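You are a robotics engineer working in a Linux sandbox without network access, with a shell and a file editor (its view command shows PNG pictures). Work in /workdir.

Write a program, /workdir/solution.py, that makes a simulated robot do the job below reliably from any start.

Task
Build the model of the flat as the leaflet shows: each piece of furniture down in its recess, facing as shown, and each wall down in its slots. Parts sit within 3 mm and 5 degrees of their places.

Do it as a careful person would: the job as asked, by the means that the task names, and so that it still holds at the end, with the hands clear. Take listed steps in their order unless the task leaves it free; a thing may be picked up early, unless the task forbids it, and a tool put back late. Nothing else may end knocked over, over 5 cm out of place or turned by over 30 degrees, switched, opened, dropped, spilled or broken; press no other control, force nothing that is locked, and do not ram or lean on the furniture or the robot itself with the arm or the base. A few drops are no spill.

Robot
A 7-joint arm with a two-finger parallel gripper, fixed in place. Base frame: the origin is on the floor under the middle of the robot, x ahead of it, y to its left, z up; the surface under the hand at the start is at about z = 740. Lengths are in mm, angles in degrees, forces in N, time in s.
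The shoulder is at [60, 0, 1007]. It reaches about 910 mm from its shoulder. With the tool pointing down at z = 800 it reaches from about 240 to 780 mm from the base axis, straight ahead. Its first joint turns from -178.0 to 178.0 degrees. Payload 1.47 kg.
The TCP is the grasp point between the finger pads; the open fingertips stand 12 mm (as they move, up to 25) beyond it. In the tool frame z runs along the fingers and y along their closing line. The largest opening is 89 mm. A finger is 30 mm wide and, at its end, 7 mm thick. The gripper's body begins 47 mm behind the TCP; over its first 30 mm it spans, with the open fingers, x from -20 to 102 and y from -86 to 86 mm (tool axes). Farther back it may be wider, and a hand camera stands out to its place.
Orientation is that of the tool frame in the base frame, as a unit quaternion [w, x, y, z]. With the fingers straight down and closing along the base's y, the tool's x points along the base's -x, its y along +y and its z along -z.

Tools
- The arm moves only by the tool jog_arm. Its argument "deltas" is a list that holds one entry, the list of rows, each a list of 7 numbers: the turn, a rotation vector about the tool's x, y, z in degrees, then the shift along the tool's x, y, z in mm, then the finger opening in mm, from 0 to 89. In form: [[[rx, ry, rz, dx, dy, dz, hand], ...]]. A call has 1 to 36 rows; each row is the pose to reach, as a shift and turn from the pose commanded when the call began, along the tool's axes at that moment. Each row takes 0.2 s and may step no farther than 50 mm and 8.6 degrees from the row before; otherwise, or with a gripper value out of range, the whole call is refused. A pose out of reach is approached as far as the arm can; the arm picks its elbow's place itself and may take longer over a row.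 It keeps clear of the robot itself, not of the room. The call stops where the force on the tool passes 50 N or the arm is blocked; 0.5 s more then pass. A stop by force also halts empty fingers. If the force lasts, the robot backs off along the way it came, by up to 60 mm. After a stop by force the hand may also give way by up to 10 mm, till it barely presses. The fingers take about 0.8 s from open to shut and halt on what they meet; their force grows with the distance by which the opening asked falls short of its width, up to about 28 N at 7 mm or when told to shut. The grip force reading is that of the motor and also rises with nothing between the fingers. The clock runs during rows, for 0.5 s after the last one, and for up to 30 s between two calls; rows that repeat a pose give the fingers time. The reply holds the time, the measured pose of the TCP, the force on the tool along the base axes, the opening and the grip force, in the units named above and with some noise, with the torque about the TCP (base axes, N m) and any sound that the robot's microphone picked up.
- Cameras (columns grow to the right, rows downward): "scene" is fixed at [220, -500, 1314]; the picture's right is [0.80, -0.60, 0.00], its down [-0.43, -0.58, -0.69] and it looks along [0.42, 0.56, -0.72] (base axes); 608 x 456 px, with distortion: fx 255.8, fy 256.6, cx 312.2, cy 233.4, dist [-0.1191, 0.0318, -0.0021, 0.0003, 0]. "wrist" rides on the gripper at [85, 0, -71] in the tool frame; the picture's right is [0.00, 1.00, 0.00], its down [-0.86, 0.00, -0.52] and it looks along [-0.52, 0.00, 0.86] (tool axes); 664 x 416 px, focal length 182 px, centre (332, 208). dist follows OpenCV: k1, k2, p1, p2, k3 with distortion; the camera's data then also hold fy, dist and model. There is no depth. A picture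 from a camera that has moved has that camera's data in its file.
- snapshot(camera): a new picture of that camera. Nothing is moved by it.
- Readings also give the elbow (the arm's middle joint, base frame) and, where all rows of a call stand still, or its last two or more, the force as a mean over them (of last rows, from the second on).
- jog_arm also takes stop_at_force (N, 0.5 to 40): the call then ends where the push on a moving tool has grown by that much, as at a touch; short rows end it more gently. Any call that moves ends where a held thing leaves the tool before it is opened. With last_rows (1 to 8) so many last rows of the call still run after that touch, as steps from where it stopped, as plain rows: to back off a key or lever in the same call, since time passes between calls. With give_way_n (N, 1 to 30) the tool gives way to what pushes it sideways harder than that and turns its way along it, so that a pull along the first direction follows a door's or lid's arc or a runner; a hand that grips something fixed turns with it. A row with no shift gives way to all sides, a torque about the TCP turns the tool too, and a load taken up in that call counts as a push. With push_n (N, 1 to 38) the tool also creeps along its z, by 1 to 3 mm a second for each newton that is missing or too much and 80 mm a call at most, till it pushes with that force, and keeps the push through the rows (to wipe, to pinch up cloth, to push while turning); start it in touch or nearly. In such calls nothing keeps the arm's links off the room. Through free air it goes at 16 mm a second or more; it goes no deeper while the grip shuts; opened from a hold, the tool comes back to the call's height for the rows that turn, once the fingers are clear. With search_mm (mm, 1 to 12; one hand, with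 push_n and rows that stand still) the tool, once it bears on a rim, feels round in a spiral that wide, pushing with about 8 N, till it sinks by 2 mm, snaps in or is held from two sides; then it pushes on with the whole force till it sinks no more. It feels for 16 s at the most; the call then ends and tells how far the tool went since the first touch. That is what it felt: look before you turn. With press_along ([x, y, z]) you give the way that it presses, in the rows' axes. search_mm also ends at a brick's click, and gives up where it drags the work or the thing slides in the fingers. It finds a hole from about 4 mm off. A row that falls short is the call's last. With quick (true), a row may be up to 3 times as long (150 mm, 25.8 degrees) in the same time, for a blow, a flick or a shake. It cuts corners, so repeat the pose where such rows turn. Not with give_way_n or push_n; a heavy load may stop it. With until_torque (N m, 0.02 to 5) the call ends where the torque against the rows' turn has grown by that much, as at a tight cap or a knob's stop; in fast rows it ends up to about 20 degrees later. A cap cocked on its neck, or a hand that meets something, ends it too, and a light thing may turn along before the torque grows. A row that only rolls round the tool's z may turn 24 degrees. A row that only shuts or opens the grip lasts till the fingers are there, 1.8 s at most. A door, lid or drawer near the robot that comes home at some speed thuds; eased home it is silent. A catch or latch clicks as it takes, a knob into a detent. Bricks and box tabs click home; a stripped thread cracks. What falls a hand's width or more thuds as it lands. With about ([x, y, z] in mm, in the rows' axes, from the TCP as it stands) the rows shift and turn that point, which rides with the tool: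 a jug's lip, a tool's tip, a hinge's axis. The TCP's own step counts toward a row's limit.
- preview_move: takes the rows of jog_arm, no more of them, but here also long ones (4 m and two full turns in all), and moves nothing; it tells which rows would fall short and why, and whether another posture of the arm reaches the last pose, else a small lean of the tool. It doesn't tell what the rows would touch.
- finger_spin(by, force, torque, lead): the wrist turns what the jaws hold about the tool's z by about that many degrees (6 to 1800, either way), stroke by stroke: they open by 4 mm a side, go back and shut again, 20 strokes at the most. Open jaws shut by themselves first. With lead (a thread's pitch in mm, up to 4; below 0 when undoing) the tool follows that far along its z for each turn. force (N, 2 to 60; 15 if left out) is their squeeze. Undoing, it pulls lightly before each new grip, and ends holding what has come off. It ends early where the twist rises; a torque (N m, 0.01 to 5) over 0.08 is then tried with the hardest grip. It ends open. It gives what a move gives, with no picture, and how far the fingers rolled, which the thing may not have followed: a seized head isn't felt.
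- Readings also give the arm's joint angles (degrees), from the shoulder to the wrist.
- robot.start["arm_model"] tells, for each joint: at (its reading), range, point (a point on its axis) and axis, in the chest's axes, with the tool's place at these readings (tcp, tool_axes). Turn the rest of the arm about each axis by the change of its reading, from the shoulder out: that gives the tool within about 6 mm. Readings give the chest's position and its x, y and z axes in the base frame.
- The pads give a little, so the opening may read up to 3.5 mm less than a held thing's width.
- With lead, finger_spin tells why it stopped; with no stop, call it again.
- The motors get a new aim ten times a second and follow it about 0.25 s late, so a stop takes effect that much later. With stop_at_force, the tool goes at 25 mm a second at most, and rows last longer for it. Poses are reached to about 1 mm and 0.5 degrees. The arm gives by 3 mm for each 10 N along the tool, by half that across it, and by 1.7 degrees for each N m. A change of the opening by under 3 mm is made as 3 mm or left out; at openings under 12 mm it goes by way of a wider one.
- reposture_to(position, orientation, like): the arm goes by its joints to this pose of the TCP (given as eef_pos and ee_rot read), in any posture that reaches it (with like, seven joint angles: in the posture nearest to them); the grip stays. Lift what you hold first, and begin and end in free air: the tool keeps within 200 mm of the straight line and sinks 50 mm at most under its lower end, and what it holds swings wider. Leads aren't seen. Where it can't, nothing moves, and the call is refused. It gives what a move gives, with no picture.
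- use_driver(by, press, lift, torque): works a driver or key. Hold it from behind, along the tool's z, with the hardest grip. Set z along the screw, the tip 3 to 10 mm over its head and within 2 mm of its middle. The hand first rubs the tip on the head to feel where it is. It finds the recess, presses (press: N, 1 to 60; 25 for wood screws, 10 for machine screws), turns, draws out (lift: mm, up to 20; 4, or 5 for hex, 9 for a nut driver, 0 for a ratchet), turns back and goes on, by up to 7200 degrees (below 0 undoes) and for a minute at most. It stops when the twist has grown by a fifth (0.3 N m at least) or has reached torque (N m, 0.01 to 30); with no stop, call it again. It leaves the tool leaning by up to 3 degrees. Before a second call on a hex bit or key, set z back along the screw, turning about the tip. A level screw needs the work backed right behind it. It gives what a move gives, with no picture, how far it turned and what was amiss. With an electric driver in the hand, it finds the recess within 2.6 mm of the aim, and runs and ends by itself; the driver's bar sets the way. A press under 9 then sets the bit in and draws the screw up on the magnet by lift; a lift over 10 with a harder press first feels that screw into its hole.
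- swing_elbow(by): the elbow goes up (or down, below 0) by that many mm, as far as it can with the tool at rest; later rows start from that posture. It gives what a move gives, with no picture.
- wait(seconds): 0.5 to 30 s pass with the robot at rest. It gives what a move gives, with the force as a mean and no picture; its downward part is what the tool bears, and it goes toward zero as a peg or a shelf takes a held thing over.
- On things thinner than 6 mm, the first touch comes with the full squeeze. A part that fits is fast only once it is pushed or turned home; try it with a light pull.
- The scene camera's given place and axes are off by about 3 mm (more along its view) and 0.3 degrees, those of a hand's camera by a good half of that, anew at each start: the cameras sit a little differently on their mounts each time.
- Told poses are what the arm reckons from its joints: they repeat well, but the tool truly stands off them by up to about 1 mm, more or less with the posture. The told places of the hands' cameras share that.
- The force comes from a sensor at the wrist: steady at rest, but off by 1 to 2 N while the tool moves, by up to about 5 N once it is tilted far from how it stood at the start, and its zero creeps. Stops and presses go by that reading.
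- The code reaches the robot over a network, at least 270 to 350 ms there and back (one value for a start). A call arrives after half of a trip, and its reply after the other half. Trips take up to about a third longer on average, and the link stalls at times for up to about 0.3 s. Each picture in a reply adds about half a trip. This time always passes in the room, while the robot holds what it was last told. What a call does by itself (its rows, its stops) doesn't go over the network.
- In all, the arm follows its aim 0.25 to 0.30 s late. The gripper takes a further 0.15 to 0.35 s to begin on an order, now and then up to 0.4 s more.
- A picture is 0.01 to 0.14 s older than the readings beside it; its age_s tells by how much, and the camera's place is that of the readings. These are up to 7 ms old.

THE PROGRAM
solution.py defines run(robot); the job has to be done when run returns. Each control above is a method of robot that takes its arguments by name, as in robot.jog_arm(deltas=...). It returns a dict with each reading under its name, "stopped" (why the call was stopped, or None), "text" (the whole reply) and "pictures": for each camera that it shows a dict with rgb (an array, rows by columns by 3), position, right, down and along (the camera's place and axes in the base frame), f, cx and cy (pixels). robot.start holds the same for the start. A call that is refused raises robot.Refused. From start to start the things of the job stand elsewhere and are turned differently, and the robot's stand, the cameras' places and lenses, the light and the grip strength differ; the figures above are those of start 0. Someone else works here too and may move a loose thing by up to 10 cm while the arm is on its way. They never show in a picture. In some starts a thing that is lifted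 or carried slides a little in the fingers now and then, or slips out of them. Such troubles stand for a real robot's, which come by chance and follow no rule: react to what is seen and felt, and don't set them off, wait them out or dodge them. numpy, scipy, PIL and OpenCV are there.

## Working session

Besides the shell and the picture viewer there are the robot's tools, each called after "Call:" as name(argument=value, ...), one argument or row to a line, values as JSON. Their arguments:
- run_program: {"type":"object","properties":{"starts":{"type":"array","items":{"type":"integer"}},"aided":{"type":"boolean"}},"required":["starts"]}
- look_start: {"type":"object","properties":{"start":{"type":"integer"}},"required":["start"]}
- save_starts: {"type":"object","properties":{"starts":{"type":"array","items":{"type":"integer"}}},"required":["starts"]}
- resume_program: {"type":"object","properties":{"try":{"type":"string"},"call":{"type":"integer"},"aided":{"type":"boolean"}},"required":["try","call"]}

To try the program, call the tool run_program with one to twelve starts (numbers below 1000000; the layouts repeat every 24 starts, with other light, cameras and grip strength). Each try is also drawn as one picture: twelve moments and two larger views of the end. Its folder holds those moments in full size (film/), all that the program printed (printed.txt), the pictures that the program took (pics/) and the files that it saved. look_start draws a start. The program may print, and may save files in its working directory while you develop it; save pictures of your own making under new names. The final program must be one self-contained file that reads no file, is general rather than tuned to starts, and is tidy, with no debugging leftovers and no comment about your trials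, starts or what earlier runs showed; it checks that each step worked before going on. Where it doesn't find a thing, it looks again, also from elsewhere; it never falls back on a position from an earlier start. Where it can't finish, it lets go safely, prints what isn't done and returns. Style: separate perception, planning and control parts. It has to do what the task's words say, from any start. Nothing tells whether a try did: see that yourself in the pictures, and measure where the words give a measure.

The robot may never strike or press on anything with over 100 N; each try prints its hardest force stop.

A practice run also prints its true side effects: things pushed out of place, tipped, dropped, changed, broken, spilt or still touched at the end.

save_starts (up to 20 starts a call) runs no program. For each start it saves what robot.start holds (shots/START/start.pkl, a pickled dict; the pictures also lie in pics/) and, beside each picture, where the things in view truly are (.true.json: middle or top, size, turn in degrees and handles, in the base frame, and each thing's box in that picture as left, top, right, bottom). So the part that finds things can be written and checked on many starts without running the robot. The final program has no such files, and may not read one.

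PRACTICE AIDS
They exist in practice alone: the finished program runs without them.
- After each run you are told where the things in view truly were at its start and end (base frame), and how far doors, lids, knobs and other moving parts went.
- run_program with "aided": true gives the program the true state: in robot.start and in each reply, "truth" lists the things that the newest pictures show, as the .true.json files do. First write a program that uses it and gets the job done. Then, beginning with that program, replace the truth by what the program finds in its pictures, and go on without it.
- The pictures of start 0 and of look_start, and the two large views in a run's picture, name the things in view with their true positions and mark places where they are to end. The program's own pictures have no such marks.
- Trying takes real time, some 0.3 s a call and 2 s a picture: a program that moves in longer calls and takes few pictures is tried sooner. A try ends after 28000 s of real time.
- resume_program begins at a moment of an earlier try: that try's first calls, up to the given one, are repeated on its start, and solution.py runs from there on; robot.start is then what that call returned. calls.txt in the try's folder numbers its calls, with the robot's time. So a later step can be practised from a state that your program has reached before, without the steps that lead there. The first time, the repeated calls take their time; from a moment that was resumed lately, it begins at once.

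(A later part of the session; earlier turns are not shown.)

```bash
cd /workdir; cat src/c_vision.py src/d_finding.py src/d_scene.py
```

```text
# ======================================================================================
# Perception: pictures, and poses from edges
# ======================================================================================

class View:
    """A picture with its camera. A wrist picture also knows the hand that stands in it."""

    def __init__(self, picture):
        self.rgb = np.asarray(picture["rgb"], np.uint8)
        self.light = (self.rgb / np.float32(255)) ** 2.2
        self.told = shift(*picture["position"])
        axes = np.array([picture["right"], picture["down"], picture["along"]], float).T
        self.told[:3, :3] = Rotation.from_matrix(axes).as_matrix()
        self.pose = self.told
        self.focal = np.array([picture["f"], picture.get("fy", picture["f"])], float)
        self.centre = np.array([picture["cx"], picture["cy"]], float) - 0.5
        self.distortion = np.array(picture.get("dist", np.zeros(5)), float)
        self.tool, self.hand, self.tones = None, Boxes(), None

    def put_on_hand(self, opening, mount):
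        self.tool, self.pose = self.told @ inverse(CAMERA), self.told @ mount
        self.hand = hand_outline(opening).at(self.tool)

    @property
    def eye(self):
        return self.pose[:3, 3]

    def project(self, points):
        """The pixels of these points; far outside the picture for those behind the camera."""
        local = (points - self.eye) @ self.pose[:3, :3]
        ahead = local[..., 2] > 0.3 * np.linalg.norm(local, axis=-1)
        flat = local[..., :2] / np.where(ahead, local[..., 2], 1e9)[..., None]
        if self.distortion.any():
            k1, k2, p1, p2, k3 = self.distortion
            x, y = flat[..., 0], flat[..., 1]
            r2 = x * x + y * y
            gain = 1 + r2 * (k1 + r2 * (k2 + r2 * k3))
            flat = np.stack([x * gain + 2 * p1 * x * y + p2 * (r2 + 2 * x * x),
                             y * gain + 2 * p2 * x * y + p1 * (r2 + 2 * y * y)], -1)
        return np.where(ahead[..., None], flat * self.focal + self.centre, -1e4)

    def frames(self, pixels, margin=2):
        size = np.array(self.rgb.shape[1::-1])
        return ((pixels > margin) & (pixels < size - 1 - margin)).all(-1)

    def sees(self, points, screens):
        """Which points lie in the picture, hidden neither by the screens nor by the hand."""
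        seen = self.frames(self.project(points))
        seen[seen] = ~(screens + self.hand).hide(points[seen], self.eye)
        return seen

    def free(self):
        """1 for the pixels that the hand leaves free, else 0."""
        height, width = self.rgb.shape[:2]
        pixels = np.stack(np.meshgrid(spread(0, width, 8), spread(0, height, 8)), -1)
        rays = np.concatenate([(pixels - self.centre) / self.focal, np.ones_like(pixels[..., :1])], -1)
        hidden = self.hand.hide(carry(self.pose, 500 * rays.reshape(-1, 3)), self.eye)
        return cv2.resize(np.float32(~hidden).reshape(rays.shape[:2]), (width, height))


def read_pixels(image, pixels):
    """The image's values at these pixels, in between them too."""
    pixels = np.asarray(pixels, np.float32)
    if pixels.ndim == 2:
        return read_pixels(image, pixels[:, None])[:, 0]
    return cv2.remap(image, pixels[..., 0], pixels[..., 1], cv2.INTER_LINEAR,
                     borderMode=cv2.BORDER_REPLICATE)


@dataclass
class Fit:
    """A pose that was fitted to edges: how many were in view and what share of them agree."""
    pose: np.ndarray
    count: int = 0
    share: float = 0.0


def find_edges(view, shape, pose, screens, window):
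    """Looks across each visible edge of the shape for the edge in the picture.

    Gives the edge points, the pixel normals, the pixels found and their weights.
    """
    points = carry(pose, shape.edge_points)
    seen = view.sees(points, screens + shape.blocks.grown(-0.05).at(pose))
    points, axes = points[seen], pose[:3, :3].T
    pixels = view.project(points)
    along = view.project(points + 0.1 * shape.edge_ways[seen] @ axes) - pixels
    stretch = np.linalg.norm(along, axis=1) / 0.1
    along = unit(along)
    normals = along[:, ::-1] * [1, -1]
    if not len(points):
        return points, normals, pixels, np.zeros(0)
    offsets = np.arange(-2 * window - 4, 2 * window + 5) / 2
    lines = pixels[:, None] + offsets[:, None] * normals[:, None]
    profile = sum(read_pixels(view.light, lines + k * along[:, None]) for k in (-1, 0, 1)) / 3
    slope = 2 * ndimage.gaussian_filter1d(profile, 1.0, axis=1, order=1, mode="nearest")
    lighter = view.project(points + 0.1 * shape.edge_light[seen] @ axes) - pixels
    sign = np.sign((lighter * normals).sum(1))[:, None]
    strength = np.where(sign == 0, np.sqrt((slope ** 2).mean(2)), sign * slope.mean(2))
    inner = strength[:, 1:-1]
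    peaks = (inner >= strength[:, :-2]) & (inner > strength[:, 2:]) & (inner > 0)
    peaks &= np.abs(offsets[1:-1]) <= window
    contrast = np.abs(strength) * 116 / (profile.mean(2) + 0.003) ** 0.55
    appeal = peaks * np.sqrt(contrast[:, 1:-1]) * np.exp(-0.5 * (offsets[1:-1] / window) ** 2)
    best, rows = appeal.argmax(1) + 1, np.arange(len(points))
    before, top, after = (strength[rows, best + k] for k in (-1, 0, 1))
    found = offsets[best] + 0.25 * (before - after) / np.minimum(before - 2 * top + after, -1e-9)
    weights = peaks.any(1) * np.minimum(1, stretch / 0.8) / (1 + 36 / (contrast[rows, best] ** 2 + 1e-3))
    return shape.edge_points[seen], normals, pixels + found[:, None] * normals, weights


def fit_pose(shape, pose, views, slack, screens=Boxes(), windows=(5, 3, 2, 1.5), anchor=None):
    """Moves the shape until its edges lie on those in the pictures.

    `slack` tells how far it may be expected to turn about and shift along its own axes,
    counted from `anchor`.
    """
    anchor = pose if anchor is None else anchor
    stiffness = 1 / np.maximum(slack, 1e-3) ** 2
    nudges = [twist(step) for step in 0.01 * np.eye(6)]
    for window in windows:
        found = [find_edges(view, shape, pose, screens, window) for view in views]
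        weights = np.concatenate([edges[3] for edges in found])
        if len(weights) < 6:
            return Fit(pose)

        def misses(trial):
            return np.concatenate([((view.project(carry(trial, points)) - pixels) * normals).sum(1)
                                   for view, (points, normals, pixels, _) in zip(views, found)])

        for _ in range(3):
            miss = misses(pose)
            slopes = np.array([misses(pose @ nudge) - miss for nudge in nudges]).T / 0.01
            trust = weights / (1 + (miss / (0.3 * window)) ** 2) ** 2
            normal = slopes.T @ (slopes * trust[:, None]) + np.diag(stiffness)
            pull = slopes.T @ (trust * miss) + stiffness * untwist(inverse(anchor) @ pose)
            pose = pose @ twist(-np.linalg.solve(normal, pull))
    agree = (np.abs(misses(pose)) < 0.8) & (weights > 0.15)
    return Fit(pose, len(weights), float(agree.mean()))


def find_plate(view, height):
    """The plate's rough pose and how well it matches, from its pattern of recesses."""
    cell, half = 5.0, 46
    xs, ys = np.arange(-400, 1100, cell), np.arange(-1000, 1000, cell)
    pixels = view.project(np.stack([*np.meshgrid(xs, ys), np.full((len(ys), len(xs)), height)], -1))
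    grey = cv2.GaussianBlur(view.rgb.mean(2).astype(np.float32), (0, 0), 0.8)
    ground = np.where(view.frames(pixels), read_pixels(grey, pixels), np.float32(grey.mean()))
    fine = np.arange(-half * cell, half * cell + 1)
    pattern = cv2.GaussianBlur(PLATE.brightness(*np.meshgrid(fine, fine)), (0, 0), cell / 2)
    x, y = np.meshgrid(fine[::int(cell)], fine[::int(cell)])
    best = (-1.0, None)
    for yaw in range(0, 360, 3):
        local = np.stack([x, y], -1) @ turn(z=yaw)[:2, :2]
        mask = (np.abs(local) < np.divide(PLATE_SIZE[:2], 2)).all(2).astype(np.float32)
        kernel = read_pixels(pattern, local + half * cell)
        kernel = (kernel - kernel[mask > 0].mean()) * mask
        energy = cv2.filter2D(ground ** 2, -1, mask) - cv2.filter2D(ground, -1, mask) ** 2 / mask.sum()
        match = (cv2.filter2D(ground, -1, kernel / np.linalg.norm(kernel))
                 / np.sqrt(np.maximum(energy, 0) + 25 * mask.sum()))
        row, column = np.unravel_index(match.argmax(), match.shape)
        if match[row, column] > best[0]:
            best = (float(match[row, column]), shift(xs[column], ys[row], height) @ turn(z=yaw))
    return best


def calibrate_mount(views, sightings, height=None):
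    """How the wrist camera truly sits on its mount, and the plate's pose.

    Each sighting is the plate's pose in the frame of that view's camera; `height` is that of
    the plate's top where it has been felt.
    """
    first = level(views[0].told @ sightings[0])

    def unpack(numbers):
        return twist(numbers[:6]), first @ shift(*numbers[6:9]) @ turn(z=numbers[9])

    def misses(numbers):
        mount, plate = unpack(numbers)
        rows = [untwist(inverse(plate) @ view.told @ mount @ sighting) / np.repeat([0.06, 0.4], 3)
                for view, sighting in zip(views, sightings)]
        rows.append(numbers[:6] / np.repeat([0.25, 2.0], 3))
        rows.append([0.0 if height is None else (plate[2, 3] - height) / 0.3])
        return np.concatenate(rows)

    return unpack(least_squares(misses, np.zeros(10), loss="soft_l1").x)


# ======================================================================================
# Perception: finding things by their colours
# ======================================================================================

# A tone is log(red / green), log(blue / green) and log(brightness), counted from the table's.
PALETTE = {
    "table": ((0.0, 0.0, 0.0), (0.08, 0.08, 0.8)),
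    "white": ((0.4, 0.23, 1.6), (0.1, 0.1, 0.45)),
    "pale": ((0.4, 0.22, 1.0), (0.1, 0.1, 0.45)),
    "grey": ((0.44, 0.38, -0.1), (0.1, 0.12, 0.5)),
    "slate": ((0.38, 0.29, -1.0), (0.13, 0.13, 0.5)),
    "black": ((0.42, 0.28, -2.2), (0.2, 0.2, 0.9)),
    "blue": ((0.05, 0.6, 0.9), (0.13, 0.11, 0.5)),
    "pane": ((0.0, 0.38, 0.8), (0.11, 0.1, 0.6)),
    "teal": ((-0.65, 0.5, -0.4), (0.3, 0.12, 0.8)),
    "navy": ((-0.2, 1.6, -1.5), (0.3, 0.4, 0.7)),
    "green": ((-1.0, -0.3, -1.2), (0.4, 0.17, 0.7)),
    "yellow": ((0.42, -1.3, -0.5), (0.15, 0.6, 0.7)),
    "oak": ((0.85, -0.7, 0.0), (0.15, 0.4, 0.8)),
    "brown": ((1.17, -0.53, -1.1), (0.18, 0.28, 0.6)),
    "orange": ((1.9, -1.05, -0.6), (0.25, 0.3, 0.6)),
}
CELL = 3.0


def tones_of(light):
    logs = np.log(light + 0.004)
    return np.stack([logs[..., 0] - logs[..., 1], logs[..., 2] - logs[..., 1], logs.mean(-1)], -1)


def table_tone(view, plate):
    """The table's tone, taken from all round the plate."""
    x, y = np.meshgrid(spread(-230, 230, 6), spread(-200, 200, 6))
    around = (np.abs(x) > PLATE_SIZE[0] / 2 + 10) | (np.abs(y) > PLATE_SIZE[1] / 2 + 10)
    points = carry(plate, np.c_[x[around], y[around], np.full(around.sum(), -PLATE_SIZE[2])])
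    points = points[view.sees(points, PLATE.hull.at(plate))]
    return np.median(tones_of(read_pixels(view.light, view.project(points))), axis=0)


def balance(view, reference):
    """Gives the view its tones. Returns the table's tone in it, or the old one without table."""
    tones = tones_of(view.light)
    table = tones[::3, ::3][np.abs(tones[::3, ::3, :2] - reference[:2]).max(2) < 0.12]
    own = np.median(table, axis=0) if len(table) > 600 else reference
    view.tones = tones - own.astype(np.float32)
    return np.r_[reference[:2], own[2]]


def likeness(tones, colour, shaded=False):
    """How well these tones go with the colour, from 0 to 1. Shade dims by much or little."""
    mean, width = np.array(PALETTE[colour], np.float32)
    if shaded:
        mean[2], width[2] = mean[2] - 1.2, 1.3
    miss = (tones - mean) / width
    if colour in ("slate", "black"):
        miss[..., 2] = np.maximum(miss[..., 2], 0)
    return 1 / (1 + (miss ** 2).sum(-1) ** 2 / 50)


def colour_match(shape, pose, views, screens):
    """How well the shape's faces have their colours, and how many pixels tell."""
    points = carry(pose, shape.face_points)
    normals = shape.face_normals @ pose[:3, :3].T
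    screens = screens + shape.blocks.grown(-0.05).at(pose)
    total = pixels = 0.0
    for view in views:
        rays = view.eye - points
        area = (rays * normals).sum(1) / np.linalg.norm(rays, axis=1) ** 3 * (3 * view.focal[0]) ** 2
        seen = area > 0
        seen[seen] = view.sees(points[seen], screens)
        if not seen.any():
            continue
        tones, area = read_pixels(view.tones, view.project(points[seen])), area[seen]
        colours, shaded = shape.face_colours[seen], normals[seen, 2] < 0.5
        for colour, side in set(zip(colours, shaded)):
            these = (colours == colour) & (shaded == side)
            total += likeness(tones[these], colour, side) @ area[these]
        pixels += area.sum()
    return total / max(pixels, 1e-6), pixels


class Ground:
    """What several views show on level planes over a piece of the table."""

    def __init__(self, views, frame, area, screens):
        self.views, self.frame, self.screens, self.planes = views, frame, screens, {}
        self.xs, self.ys = np.arange(*area[:2], CELL), np.arange(*area[2:], CELL)

    def _plane(self, height):
        if height not in self.planes:
            x, y = np.meshgrid(self.xs, self.ys)
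            points = carry(self.frame, np.stack([x, y, np.full_like(x, height)], -1))
            coarse = cv2.resize(points, None, fx=0.25, fy=0.25, interpolation=cv2.INTER_AREA)
            self.planes = {height: []}
            for view in self.views:
                rays = view.eye - coarse
                weight = rays[..., 2] ** 2 / np.linalg.norm(rays / 100, axis=2) ** 5 / 1e4
                weight *= view.sees(coarse.reshape(-1, 3), self.screens).reshape(weight.shape)
                weight = cv2.erode(cv2.resize(weight.astype(np.float32), x.shape[::-1]), np.ones((3, 3)))
                tones = read_pixels(view.tones, view.project(points))
                self.planes[height].append((tones, 1 - likeness(tones, "table"), weight))
        return self.planes[height]

    def map(self, colour, height):
        """How much of this colour the views see at each place of a plane."""
        plane = self._plane(height)
        total = sum(likeness(tones, colour) * covered * weight for tones, covered, weight in plane)
        return total / (sum(weight for _, _, weight in plane) + 1e-3)

    def pose(self, row, column, height, yaw):
        return self.frame @ shift(self.xs[column], self.ys[row], height) @ turn(z=yaw)


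def top_layers(shape, rest):
    """The resting shape from above: for each height and colour a mask, at 1 mm a pixel.

    The rim round the chief layer counts against it.
    """
    points = carry(rest, shape.face_points)
    bare = (shape.face_normals @ rest[2, :3] > 0.5)
    bare[bare] = ~shape.blocks.grown(-0.05).at(rest).hide(points[bare], 1e5 * UP)
    points, colours = points[bare], shape.face_colours[bare]
    half = int(CELL * np.ceil((np.hypot(*points[:, :2].T).max() + 10) / CELL))
    layers, heights = {}, np.round(points[:, 2] / 4) * 4
    for height, colour in sorted(set(zip(heights, colours))):
        mask = np.zeros((2 * half + 1,) * 2, np.float32)
        x, y = np.round(points[(heights == height) & (colours == colour), :2] + half).astype(int).T
        mask[y, x] = 1
        layers[height, colour] = cv2.dilate(mask, np.ones((3, 3)))
    whole = sum(layers.values())
    inner, outer = (cv2.dilate(whole, cv2.getStructuringElement(cv2.MORPH_ELLIPSE, (size, size))) > 0
                    for size in (5, 15))
    chief = max(layers, key=lambda key: layers[key].sum())
    layers = {key: mask / whole.sum() for key, mask in layers.items()}
    layers[chief] -= 0.6 * (outer & ~inner) / np.float32((outer & ~inner).sum())
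    return layers, half


def search(shape, rest, ground, floor, solids, count):
    """The likeliest poses, clear of the solids, of a shape that rests in this way on a floor."""
    layers, half = top_layers(shape, rest)
    maps = {key: ground.map(key[1], floor + key[0]) for key in layers}
    size, yaws = int(2 * half / CELL) + 1, spread(0, 360, min(15, 300 / half))
    best = np.full((len(ground.ys), len(ground.xs)), -1.0, np.float32)
    best_yaw = np.zeros_like(best)
    for yaw in yaws:
        warp = cv2.getRotationMatrix2D((half, half), -yaw, 1 / CELL)
        warp[:, 2] += half / CELL - half
        match = sum(cv2.filter2D(maps[key], -1, CELL ** 2 * cv2.warpAffine(
            cv2.blur(mask, (3, 3)), warp, (size, size)), borderType=cv2.BORDER_REPLICATE)
            for key, mask in layers.items())
        best_yaw[match > best] = yaw
        best = np.maximum(best, match)
    poses, (x, y) = [], np.meshgrid(ground.xs, ground.ys)
    best[(x < TABLE_AREA[0] + 8) | (x > TABLE_AREA[1] - 8) | (y < TABLE_AREA[2] + 8)] = -1
    for _ in range(5 * count):
        row, column = np.unravel_index(best.argmax(), best.shape)
        if best[row, column] < 0.1 or len(poses) == count:
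            break
        local = np.stack([x - x[row, column], y - y[row, column]], -1) @ turn(z=best_yaw[row, column])[:2, :2]
        best[(np.abs(local) < np.abs(rest[:2, :3]) @ shape.size / 2 + 8).all(2)] = -1
        pose = ground.pose(row, column, floor, best_yaw[row, column]) @ rest
        if shape.hull.at(pose).gap(solids, 1) > -5:
            poses.append(pose)
    return poses


@dataclass
class Sighting:
    """Where a part seems to be, how well its edges and colours agree, and how much shows."""
    pose: np.ndarray
    edges: float
    colours: float
    pixels: float

    @property
    def score(self):
        return (self.edges + self.colours) / 2


def examine(shape, pose, views, screens, windows=(4, 3, 2, 1.5)):
    """Fits a resting shape near this pose, and tells how well it goes with the pictures."""
    upright = np.abs(pose[2, :3])
    fit = fit_pose(shape, pose, views, np.r_[0.01 + 5 * upright, 5 - 4.7 * upright], screens, windows)
    return Sighting(fit.pose, fit.share, *colour_match(shape, fit.pose, views, screens))


def find_leaflet(views, plate):
    """The pose of the leaflet's foot, from where its paper ends and the table begins."""
    x, z = spread(-205, 205, 16), spread(5, 130, 16)
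    foot, sides = np.c_[x, 0 * x, 0 * x], np.r_[np.c_[0 * z + 210, 0 * z, z], np.c_[0 * z - 210, 0 * z, z]]
    outward = np.sign(sides) * [7, 0, 0]
    paper = carry(LEAFLET_LEAN, np.r_[foot + 7 * UP, sides - outward])
    table = np.r_[foot - [0, 7, 0], carry(LEAFLET_LEAN, sides + outward)]
    points, signs = np.r_[paper, table], np.repeat([-1, 1], len(paper))
    places = np.array(list(itertools.product(np.arange(-300, 301, 8), np.arange(150, 400, 6), [-PLATE_SIZE[2]])))
    greens = [likeness(view.tones, "table") * view.free() for view in views]
    best = (-np.inf, None)
    for yaw in np.arange(-30, 31, 2):
        trial = carry(plate, places[:, None] + carry(turn(z=yaw), points))
        match = sum(read_pixels(np.pad(green, 1), view.project(trial) + 1) @ signs
                    for view, green in zip(views, greens))
        if match.max() > best[0]:
            best = (match.max(), plate @ shift(*places[match.argmax()]) @ turn(z=yaw))
    return best[1]


# ======================================================================================
# Perception: what is known of the table
# ======================================================================================

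TABLE_AREA = (-630, 630, -215, 485)
WHOLE_TABLE = (-660, 660, -260, 480)
TABLE_TOP = -PLATE_SIZE[2]
ROOM = Boxes.spanning((*TABLE_AREA, TABLE_TOP - 40, TABLE_TOP), (-900, 900, 490, 600, -100, 900),
                      (690, 800, -900, 600, -100, 900))


@dataclass
class Scene:
    """The poses of the plate, the leaflet, the rack and the loose parts, and the parts' seats."""
    plate: np.ndarray
    leaflet: np.ndarray = None
    rack: np.ndarray = None
    loose: dict = field(default_factory=dict)
    seated: dict = field(default_factory=dict)
    lost: dict = field(default_factory=dict)
    surveyed: bool = False

    def poses(self):
        return {**self.loose, **{part: self.plate @ seat for part, seat in self.seated.items()}}

    def parts(self, *without):
        return sum((part.shape.blocks.at(pose) for part, pose in self.poses().items()
                    if part not in without), Boxes())

    def stands(self):
        return sum((boxes.at(pose) for boxes, pose in [(LEAFLET_BULK, self.leaflet), (RACK, self.rack)]
                    if pose is not None), Boxes())

    def screens(self, *without):
        """What may hide a thing from a camera."""
        return self.parts(*without) + self.stands() + PLATE.hull.grown(-0.05).at(self.plate)

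    def obstacles(self, *without):
        lost = [part.shape.blocks.at(pose) for part, pose in self.lost.items() if part not in self.poses()]
        return sum(lost, self.screens(*without) + ROOM.at(self.plate))

    def unsure(self):
        """Where things may stand that haven't been seen yet, or have been moved since."""
        if not self.surveyed:
            return (Boxes.spanning((*TABLE_AREA, TABLE_TOP, TABLE_TOP + 110)).at(self.plate)
                    + LEAFLET_BULK.grown(15).at(self.leaflet))
        spans = [np.c_[pose[:3, 3] - [110, 110, 0], pose[:3, 3] + [110, 110, part.shape.size[2] - 12]]
                 for part, pose in self.loose.items() if not part.is_wall]
        return Boxes.spanning(*spans)
```

```bash
cd /workdir; cat src/d_spotting.py src/e_planning.py
```

```text
def spun(shape, pose, yaw):
    """The pose turned about the vertical through the shape's middle."""
    middle = carry(pose, shape.hull.centres[0])
    return shift(*middle) @ turn(z=yaw) @ shift(*-middle) @ pose


def resting(shape, way):
    """The shape turned in this way, with its middle over the origin and its underside at z = 0."""
    corners = carry(way, shape.hull.corners())
    return shift(*-corners.mean(0)[:2], -corners[:, 2].min()) @ way


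def examine_both_ways(shape, pose, views, screens):
    return max((examine(shape, spun(shape, pose, yaw), views, screens) for yaw in (0, 180)),
               key=lambda sighting: sighting.score)


def spot(parts, views, scene, area, floor=TABLE_TOP, ways=(np.eye(4),), least=0.66):
    """Adds to the scene those of the parts that the views show in an area, the surest first."""
    while views:
        missing = [part for part in parts if part not in scene.poses()]
        screens = scene.screens()
        ground, sightings = Ground(views, scene.plate, area, screens), []
        for part, way in itertools.product(missing, ways):
            for pose in search(part.shape, resting(part.shape, way), ground, floor, screens, 4):
                sightings.append((examine_both_ways(part.shape, pose, views, screens), part))
        sightings = sorted([pair for pair in sightings if pair[0].score > least and pair[0].pixels > 120],
                           key=lambda pair: -pair[0].score)
        known = len(scene.loose)
        for sighting, part in sightings:
            if (part not in scene.loose and sighting.score > sightings[0][0].score - 0.12
                    and part.shape.hull.at(sighting.pose).gap(scene.parts(), 1) > -2):
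                scene.loose[part] = sighting.pose
                print("   spot", part.name, round(sighting.edges, 2), round(sighting.colours, 2), round(sighting.pixels)) if VERBOSE else 0
        if len(scene.loose) == known:
            return
VERBOSE=0


def find_rack(views, scene, area, rows):
    """The pose of the rack, from the tops of the walls in those of its rows that are full."""
    tops = Shape([("slate", -length / 2, length / 2, y - 3, y + 3, 99, 100) for length, y in rows], step=3.0)
    screens = scene.parts(*WALLS) + PLATE.hull.at(scene.plate)
    ground = Ground(views, scene.plate, area, screens)
    poses = [examine(tops, pose, views, screens, (6, 4, 3)).pose
             for pose in search(tops, np.eye(4), ground, TABLE_TOP + RACK_LIFT, screens, 3)]
    sightings = [examine(tops, slide_to_ends(rows, pose, views, screens), views, screens) for pose in poses]
    return max(sightings, key=lambda sighting: sighting.score, default=None)


def openings_match(part, pose, views, screens):
    """How well a wall's doors and windows are where the pictures show them."""
    x, z = np.meshgrid(spread(part.shape.low[0] + 3, part.shape.high[0] - 3, 3), spread(30, 86, 4))
    points = np.c_[x.ravel(), 0 * x.ravel(), z.ravel()]
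    colours, total, weight = part.shape.colour_at(points), 0.0, 1e-6
    for view in views:
        eye = carry(inverse(pose), view.eye)
        face = carry(pose, points + [0, 3 * np.sign(eye[1]), 0])
        seen = view.sees(face, screens)
        if seen.any():
            tones = read_pixels(view.tones, view.project(face[seen]))
            white, pane = likeness(tones, "white", True), likeness(tones, "pane", True)
            area = abs(eye[1]) / np.linalg.norm(eye - points[seen], axis=1) ** 3 * 1e5
            total += area @ np.select([colours[seen] == "pane", colours[seen] == ""],
                                      [pane - white, 1 - pane - 2 * white], 0)
            weight += area.sum()
    return total / weight


def sort_walls(walls, rack, rows, views):
    """Which of the walls stands in which row of the rack, and which way round."""
    boards = [Boxes.spanning((-length / 2, length / 2, y - 3, y + 3, 0, 100)).at(rack) for length, y in rows]
    matches, poses = np.full((len(rows), len(walls)), -9.0), {}
    for (i, (length, y)), (j, part) in itertools.product(enumerate(rows), enumerate(walls)):
        if part.shape.size[0] == length:
            others = sum(boards[:i] + boards[i + 1:], Boxes())
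            ways = [rack @ shift(y=y) @ turn(z=yaw) for yaw in (0, 180)]
            matches[i, j], poses[i, j] = max(((openings_match(part, pose, views, others), pose) for pose in ways),
                                             key=lambda option: option[0])
    return {walls[j]: poses[i, j] for i, j in zip(*linear_sum_assignment(-matches))}


def handles_show(part, pose, view):
    """How clearly the brass handles show on the long face that is turned to the camera."""
    side = np.sign(carry(inverse(pose), view.eye)[1])
    x, z = np.meshgrid(spread(-3, 3, 1), spread(-6, 6, 0.5))
    contrasts = []
    for across, up in part.handles:
        points = carry(pose, np.stack([across + x, np.full_like(x, side * (part.shape.high[1] + 1)), up + z], -1))
        if view.sees(points.reshape(-1, 3), Boxes()).all():
            light = read_pixels(view.light, view.project(points)).mean(1)
            warmth = (light[:, 0] + light[:, 1] - 2 * light[:, 2]) / np.median(light.sum(1))
            contrasts.append(warmth[6:-6].max() - np.median(warmth))
    return np.mean(contrasts) if contrasts else None


class Assembly:
    """The edges of the plate together with those of the parts that are seated in it."""

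    def __init__(self, seated):
        parts = sum((part.shape.blocks.at(seat) for part, seat in seated.items()), Boxes())
        self.blocks = PLATE.blocks + parts
        bare = ~parts.grown(1.5).hide(PLATE.edge_points, 1e5 * UP)
        edges = [(PLATE.edge_points[bare], PLATE.edge_ways[bare], PLATE.edge_light[bare])]
        for part, seat in seated.items():
            points = carry(seat, part.shape.edge_points)
            firm = (points[:, 2] > -0.1) & (points[:, 2] < (1 if part.is_wall else 45))
            edges.append((points[firm], part.shape.edge_ways[firm] @ seat[:3, :3].T, 0 * points[firm]))
        self.edge_points, self.edge_ways, self.edge_light = map(np.concatenate, zip(*edges))


def slide_to_ends(rows, pose, views, screens, reach=40):
    """Shifts walls, each (length, y), lengthwise till their dark tops end as in the pictures."""
    offsets, evidence = np.arange(-reach, reach + 1), 0
    for length, y in rows:
        xs = np.arange(-length / 2 - reach, length / 2 + reach) + 0.5
        points = carry(pose, np.c_[xs, 0 * xs + y, 0 * xs + 100.1])
        dark, weight = 0 * xs, 1e-3
        for view in views:
            tones = read_pixels(view.tones, view.project(points))
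            sharp = view.sees(points, screens) * (200 / np.linalg.norm(points - view.eye, axis=1)) ** 4
            dark += sharp * (likeness(tones, "slate") - 0.55)
            weight += sharp
        evidence += np.convolve(dark / weight, np.ones(int(length)), "valid")
    return pose @ shift(x=offsets[np.argmax(evidence - 0.02 * np.abs(offsets))])


# ======================================================================================
# Planning: reach and routes
# ======================================================================================

SHOULDER = np.array([60.0, 0.0, 1007.0])
UPPER_ARM, FOREARM, HAND = np.array([52.5, 0, 293]), np.array([-77.5, 0, 342.5]), np.array([-76, 0, 247])


def wrap(angle):
    return (angle + 180) % 360 - 180


def tool_pose(position, bearing, tilt=0.0):
    """The hand pointing down with its camera toward `bearing`, then tilted so that the
    fingers point that way too."""
    return shift(*position) @ turn(z=bearing) @ turn(x=180) @ turn(y=tilt)


def tool_at(joints):
    a, b, c, d, e, f, g = joints
    return (shift(*SHOULDER) @ turn(z=a) @ turn(y=b) @ turn(z=c) @ shift(*UPPER_ARM) @ turn(y=d)
            @ shift(*FOREARM) @ turn(z=e) @ turn(y=f) @ shift(*HAND) @ turn(z=g + 180))


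def posture(tool, spare=6.0):
    """The joint angles for this pose with the elbow up, or None where it is out of reach."""
    upper, fore = np.linalg.norm(UPPER_ARM), np.linalg.norm(FOREARM)
    along = tool[:3, 2]
    flange = tool[:3, 3] - HAND[2] * along - SHOULDER
    forward = flange
    for _ in range(4):
        wrist = flange + HAND[0] * unit(forward - (forward @ along) * along)
        span, azimuth = np.linalg.norm(wrist), np.arctan2(wrist[1], wrist[0])
        at_shoulder, at_elbow = np.arccos(np.clip(
            [(upper ** 2 + span ** 2 - fore ** 2) / (2 * upper * span),
             (upper ** 2 + fore ** 2 - span ** 2) / (2 * upper * fore)], -1, 1))
        shoulder = np.arccos(wrist[2] / span) - at_shoulder - np.arcsin(UPPER_ARM[0] / upper)
        elbow = np.pi - at_elbow + np.arcsin(UPPER_ARM[0] / upper) - np.arcsin(FOREARM[0] / fore)
        forward = np.r_[np.sin(shoulder + elbow) * np.array([np.cos(azimuth), np.sin(azimuth)]),
                        np.cos(shoulder + elbow)]
    azimuth, shoulder, elbow = np.degrees([azimuth, shoulder, elbow])
    hand = (turn(y=-shoulder - elbow) @ turn(z=-azimuth) @ tool)[:3, :3]
    swivel, bend, roll = np.degrees([np.arctan2(hand[1, 2], hand[0, 2]), np.arccos(np.clip(hand[2, 2], -1, 1)),
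                                     np.arctan2(hand[2, 1], -hand[2, 0])])
    if span > upper + fore - spare or np.hypot(*wrist[:2]) < 90 or elbow > 172 or bend < 12 or abs(swivel) > 110:
        return None
    return np.array([azimuth, shoulder, 0.0, elbow, swivel, bend, wrap(roll + 180)])


def strain(joints):
    """A cost for postures near the arm's limits."""
    return max(0, abs(joints[6]) - 155) / 8 + max(0, 50 - joints[3]) / 15 + max(0, 25 - joints[5]) / 10


def line(start, goal, step=45.0, swing=8.0):
    """Poses from start to goal, straight and evenly spaced."""
    distance, angle = apart(start, goal)
    count = max(1, int(np.ceil(max(distance / step, angle / swing))))
    return [between(start, goal, (k + 1) / count) for k in range(count)]


def raised(pose, by):
    return shift(z=by) @ pose


def keeps_clear(poses, body, obstacles, margin):
    """Whether the body keeps the margin all the way, or near the ends what those allow."""
    first, last = (body.at(pose).gap(obstacles, margin) - 0.5 for pose in (poses[0], poses[-1]))
    for pose in poses[1:-1]:
        need = min(margin, *(gap + 0.2 * sum(apart(pose, end)) * (margin > 10)
                             for gap, end in [(first, poses[0]), (last, poses[-1])]))
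        if body.at(pose).gap(obstacles, margin + 1) < need:
            return False
    return True


def slide_is_clear(start, goal, body, obstacles):
    poses = [start] + line(start, goal, 12, 4)
    return (keeps_clear(poses, body, obstacles, 6)
            and all(posture(pose, 2) is not None for pose in poses[3::3]))


def swing_is_clear(first, last, body, obstacles):
    """The same for a move by the joints, from one posture to another."""
    count = int(np.abs(last - first) @ [3, 3, 1, 2, 1, 1, 1] / 10) + 3
    return keeps_clear([tool_at(joints) for joints in np.linspace(first, last, count)], body, obstacles, 22)


def perch(pose, height):
    """The pose lifted to a height, and drawn toward the arm as far as reach asks."""
    pose = raised(pose, max(0, height - pose[2, 3]))
    inward = unit((SHOULDER - pose[:3, 3]) * [1, 1, 0])
    for distance in range(0, 200, 20):
        drawn = shift(*(distance * inward)) @ pose
        if posture(drawn) is not None:
            return drawn
    return None


def route(start, joints, goal, body, obstacles):
    """Legs from start to goal, each (straight, pose); the others go by the joints."""
    distance, angle = apart(start, goal)
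    if distance < 130 and angle < 25 and slide_is_clear(start, goal, body, obstacles):
        return [(True, goal)]
    low = min(start[2, 3], goal[2, 3])
    for via_hub, height in itertools.product((False, True), low + np.array([0, 40, 80, 120, 160, 210, 270])):
        first, last = perch(start, height), perch(goal, height)
        if first is None or last is None:
            continue
        moved = [apart(a, b)[0] > 1 for a, b in [(start, first), (last, goal)]]
        stops = [posture(first) if moved[0] else joints, posture(last)]
        if via_hub:
            azimuth, roll = np.mean(stops, axis=0)[[0, 6]]
            stops.insert(1, np.array([azimuth, -22, 0, 125, 0, 77, roll]))
        if (all(swing_is_clear(a, b, body, obstacles) for a, b in zip(stops, stops[1:]))
                and slide_is_clear(start, first, body, obstacles) and slide_is_clear(last, goal, body, obstacles)):
            return ([(True, first)] * moved[0] + [(False, tool_at(stops[1]))] * via_hub + [(False, last)]
                    + [(True, goal)] * moved[1])
    return None


# ======================================================================================
# Planning: places to look from
# ======================================================================================

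def lookouts(point, distance, scene, wish, joints, *without):
    """Hand poses from which the point is seen, the best first.

    `wish` gives a cost for the direction from the point to the camera.
    """
    options = []
    for bearing, tilt, off, farther in itertools.product(
            range(0, 360, 15), range(-20, 51, 10), (19, 5), (1, 1.25, 1.6)):
        ahead = CAMERA[:3, 3] + distance * farther * turn(y=-off)[:3, 2]
        tool = tool_pose(point, bearing, tilt) @ shift(*-ahead)
        toward = unit(carry(tool, CAMERA[:3, 3]) - point)
        options.append((wish(toward) + 3 * (farther - 1) + abs(tilt) / 60 + (off < 19) / 4, tool))
    ranked = []
    for cost, tool in sorted(options, key=lambda option: option[0]):
        if len(ranked) > 150:
            break
        angles = posture(tool, 10)
        if angles is not None:
            ranked.append((cost + strain(angles) + abs(angles[6] - joints[6]) / 400, tool))
    obstacles, screens, hand = scene.obstacles() + scene.unsure(), scene.screens(*without), hand_boxes(WIDEST)
    for _, tool in sorted(ranked, key=lambda option: option[0]):
        if (hand.at(tool).gap(obstacles, 30) > 22
                and not screens.hide(point[None], carry(tool, CAMERA[:3, 3]))[0]):
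            yield tool


def from_above(toward):
    return 4 * (1 - toward[2])


def from_side(direction, slant):
    """The wish to look from this level direction, slanting by this much from the vertical."""
    best = np.sin(np.radians(slant)) * unit(direction) + np.cos(np.radians(slant)) * UP
    return lambda toward: 4 * np.linalg.norm(toward - best)


# ======================================================================================
# Planning: grasps and goals
# ======================================================================================

@dataclass
class Move:
    """How to take a part and where to put it."""
    part: Part
    grip: np.ndarray
    width: float
    opening: float
    goal: np.ndarray
    cost: float


def upright_frame(shape, pose):
    """A level frame under the part, along its own axes, and its size in that frame."""
    axes = pose[:3, :3]
    level_axis = axes[:, np.argsort(np.abs(axes[2]) > 0.7, kind="stable")[0]]
    frame = turn(z=np.degrees(np.arctan2(level_axis[1], level_axis[0])))
    corners = carry(inverse(frame) @ pose, shape.hull.corners())
    low, high = corners.min(0), corners.max(0)
    return frame @ shift(*(low + high)[:2] / 2, low[2]), high - low


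PAD = np.array(list(itertools.product(spread(-15, 15, 3), [0], spread(-33, 0, 3))))


def pad_contact(shape, grip, width):
    """The area on which both pads bear, and its middle in the part's frame."""
    pads = [carry(grip, PAD + [0, side * (width / 2 - 0.6), tip_reach(width)]) for side in (-1, 1)]
    both = (shape.colour_at(pads[0]) != "") & (shape.colour_at(pads[1]) != "")
    return 9.0 * both.sum(), np.mean(pads, axis=0)[both].mean(0) if both.any() else np.zeros(3)


def grips(part, pose, tilts, sunk):
    """The ways to take a part, as (cost, the tool's pose in the part's frame, width).

    The fingertips stay `sunk` above its underside.
    """
    frame, size = upright_frame(part.shape, pose)
    centre = (part.shape.low + part.shape.high) / 2
    found = []
    for bearing, tilt in itertools.product(range(0, 360, 30 if len(part.turns) > 2 else 90), tilts):
        length, width = size[:2] if bearing % 180 == 0 else size[1::-1]
        if width > 82:
            continue
        lowest = sunk + 3 + 15 * abs(np.sin(np.radians(tilt)))
        heights = {max(lowest, min(size[2], 200) - depth) for depth in ((30, 20) if part.is_wall else (45, 32, 18))}
        reach = max(0, length / 2 - (30 if part.is_wall else 12))
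        offsets = [0] + [side * offset for offset in (12, 24, 40, 60, 80, 100) for side in (-1, 1) if offset <= reach]
        for height, offset in itertools.product(heights, offsets):
            tip = tool_pose((offset, 0, height), 0, tilt) @ shift(z=-tip_reach(width))
            grip = inverse(pose) @ frame @ turn(z=bearing) @ tip
            area, middle = pad_contact(part.shape, grip, width)
            if area < 170 or hand_boxes(width + 3).at(grip).gap(part.shape.blocks, 2) < 0.5:
                continue
            end = carry(inverse(grip @ CAMERA) @ inverse(pose) @ frame @ turn(z=bearing), [length / 2, 0, size[2]])
            cost = (abs(tilt) / 12 + 250 / area + np.linalg.norm((middle - centre)[:2]) / (50 if part.is_wall else 15)
                    + 2.5 * (width > length) + 3 * (end[1] < -1.0 * end[2]))
            found.append((cost, grip, width))
    return sorted(found, key=lambda option: option[0])


def squared(in_hand, part):
    """A part's pose in the hand, once the pads have set its faces square to themselves."""
    across = in_hand[1, :3] * [1, 1, 0] if isinstance(part.shape, Drum) else np.round(in_hand[1, :3])
    correction = turn(*np.degrees(np.cross(in_hand[:3, :3] @ unit(across), [0, 1, 0])))
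    pivot = carry(in_hand, part.shape.high * UP)
    return shift(*pivot) @ correction @ shift(*-pivot) @ in_hand


def hover_height(part, pose, tool, opening):
    """How far to raise the tool for its fingers to pass over the part."""
    top = carry(pose, part.shape.hull.corners())[:, 2].max()
    return top + 10 - finger_boxes(opening).at(tool).corners()[:, 2].min()


def approach_cost(tool, rise, openings, obstacles, least):
    """The cost of coming straight down to this pose, and the best of the openings for it."""
    angles = posture(tool)
    if angles is None or posture(raised(tool, rise)) is None:
        return np.inf, None
    best = (np.inf, None)
    for rank, opening in enumerate(openings):
        hand = hand_boxes(opening)
        gap = min(hand.at(raised(tool, up)).gap(obstacles, 8) for up in np.arange(0, rise + 10, 20))
        if gap >= least:
            best = min(best, (strain(angles) + 0.3 * rank + (8 - gap) / 4, opening))
        if gap >= 8:
            break
    return best


def plan_move(part, scene, goals, tilts, sunk=0.0, without=()):
    """The cheapest way to take a loose part to one of the goals, each (cost, pose)."""
    pose, best = scene.poses()[part], None
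    things = scene.parts(part, *without) + scene.stands().grown(4)
    floors = (ROOM + PLATE.hull).at(scene.plate)
    for cost, grip, width in grips(part, pose, tilts, sunk):
        limit = np.inf if best is None else best.cost
        if cost >= limit:
            break
        tool, closed = pose @ grip, hand_boxes(width)
        if closed.at(tool).gap(floors, 3) < 2:
            continue
        openings = sorted({min(WIDEST, width + more) for more in (18, 12, 8)}, reverse=True)
        rise = 115 if part.is_wall else hover_height(part, pose, tool, width)
        more, opening = approach_cost(tool, rise, openings, things + floors.grown([0, 0, -6]), 2)
        for goal_cost, goal in goals:
            if cost + more + goal_cost >= limit:
                break
            if (goal @ grip)[2, 2] > -0.45 or closed.at(goal @ grip).gap(floors, 3) < 2:
                continue
            last, _ = approach_cost(goal @ grip, 115 if part.is_wall else 45, [min(WIDEST, width + 7)], things, 1.5)
            if cost + more + goal_cost + last < limit:
                limit = cost + more + goal_cost + last
                best = Move(part, grip, width, opening, goal, limit)
    return best


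def plan_install(part, scene, without=()):
    goals = [(0.0, scene.plate @ seat) for seat in part.seats()]
    return plan_move(part, scene, goals, (0, 10, -10, 20, -20), part.depth, without)


def way_in(part, seat, scene):
    """How far to the side a part comes down to keep off its neighbours, and from what height."""
    others = scene.parts(part).at(inverse(scene.plate))
    body = part.shape.hull.at(raised(seat, part.depth + 3))
    side = min(itertools.product((0, -1.5, 1.5, -3, 3), repeat=2),
               key=lambda xy: 0.1 * np.hypot(*xy) - body.at(shift(*xy)).gap(others, 3.5))
    height = next(up for up in range(30, 200, 10) if body.at(shift(*side, up)).gap(others, 30) > 22)
    return side, height


def free_spots(part, scene, count=5):
    """Places on the table with room round them, within easy reach and near the part."""
    pose, radius = scene.poses()[part], np.linalg.norm(part.shape.size) / 2
    things, probe, spots = scene.screens(part), Boxes.spanning((-1, 1, -1, 1, 0, 150)), []
    x0, x1, y0, y1 = np.add(TABLE_AREA, np.multiply([1, -1, 1, -1], radius + 30))
    for x, y in itertools.product(spread(x0, x1, 35), spread(y0, y1, 35)):
        spot = scene.plate @ shift(x, y, TABLE_TOP)
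        reach = np.hypot(*(spot[:3, 3] - SHOULDER)[:2])
        room = probe.at(spot).gap(things, 200) - radius if 300 < reach < 650 else 0
        if room > 12:
            spots.append((max(0, 55 - room) / 12 + apart(spot, pose)[0] / 200 + max(0, reach - 560) / 40, spot))
    chosen = []
    for cost, spot in sorted(spots, key=lambda option: option[0]):
        if len(chosen) < count and all(apart(spot, other)[0] > 60 for _, other in chosen):
            chosen.append((cost, spot))
    return chosen


def plan_set_aside(part, scene, without=()):
    goals = [(cost, spot @ turn(z=yaw)) for cost, spot in free_spots(part, scene) for yaw in range(0, 360, 30)]
    return plan_move(part, scene, goals, (0, 15, -15, 30, -30, 40, 50, 60), 0.0, without)
```

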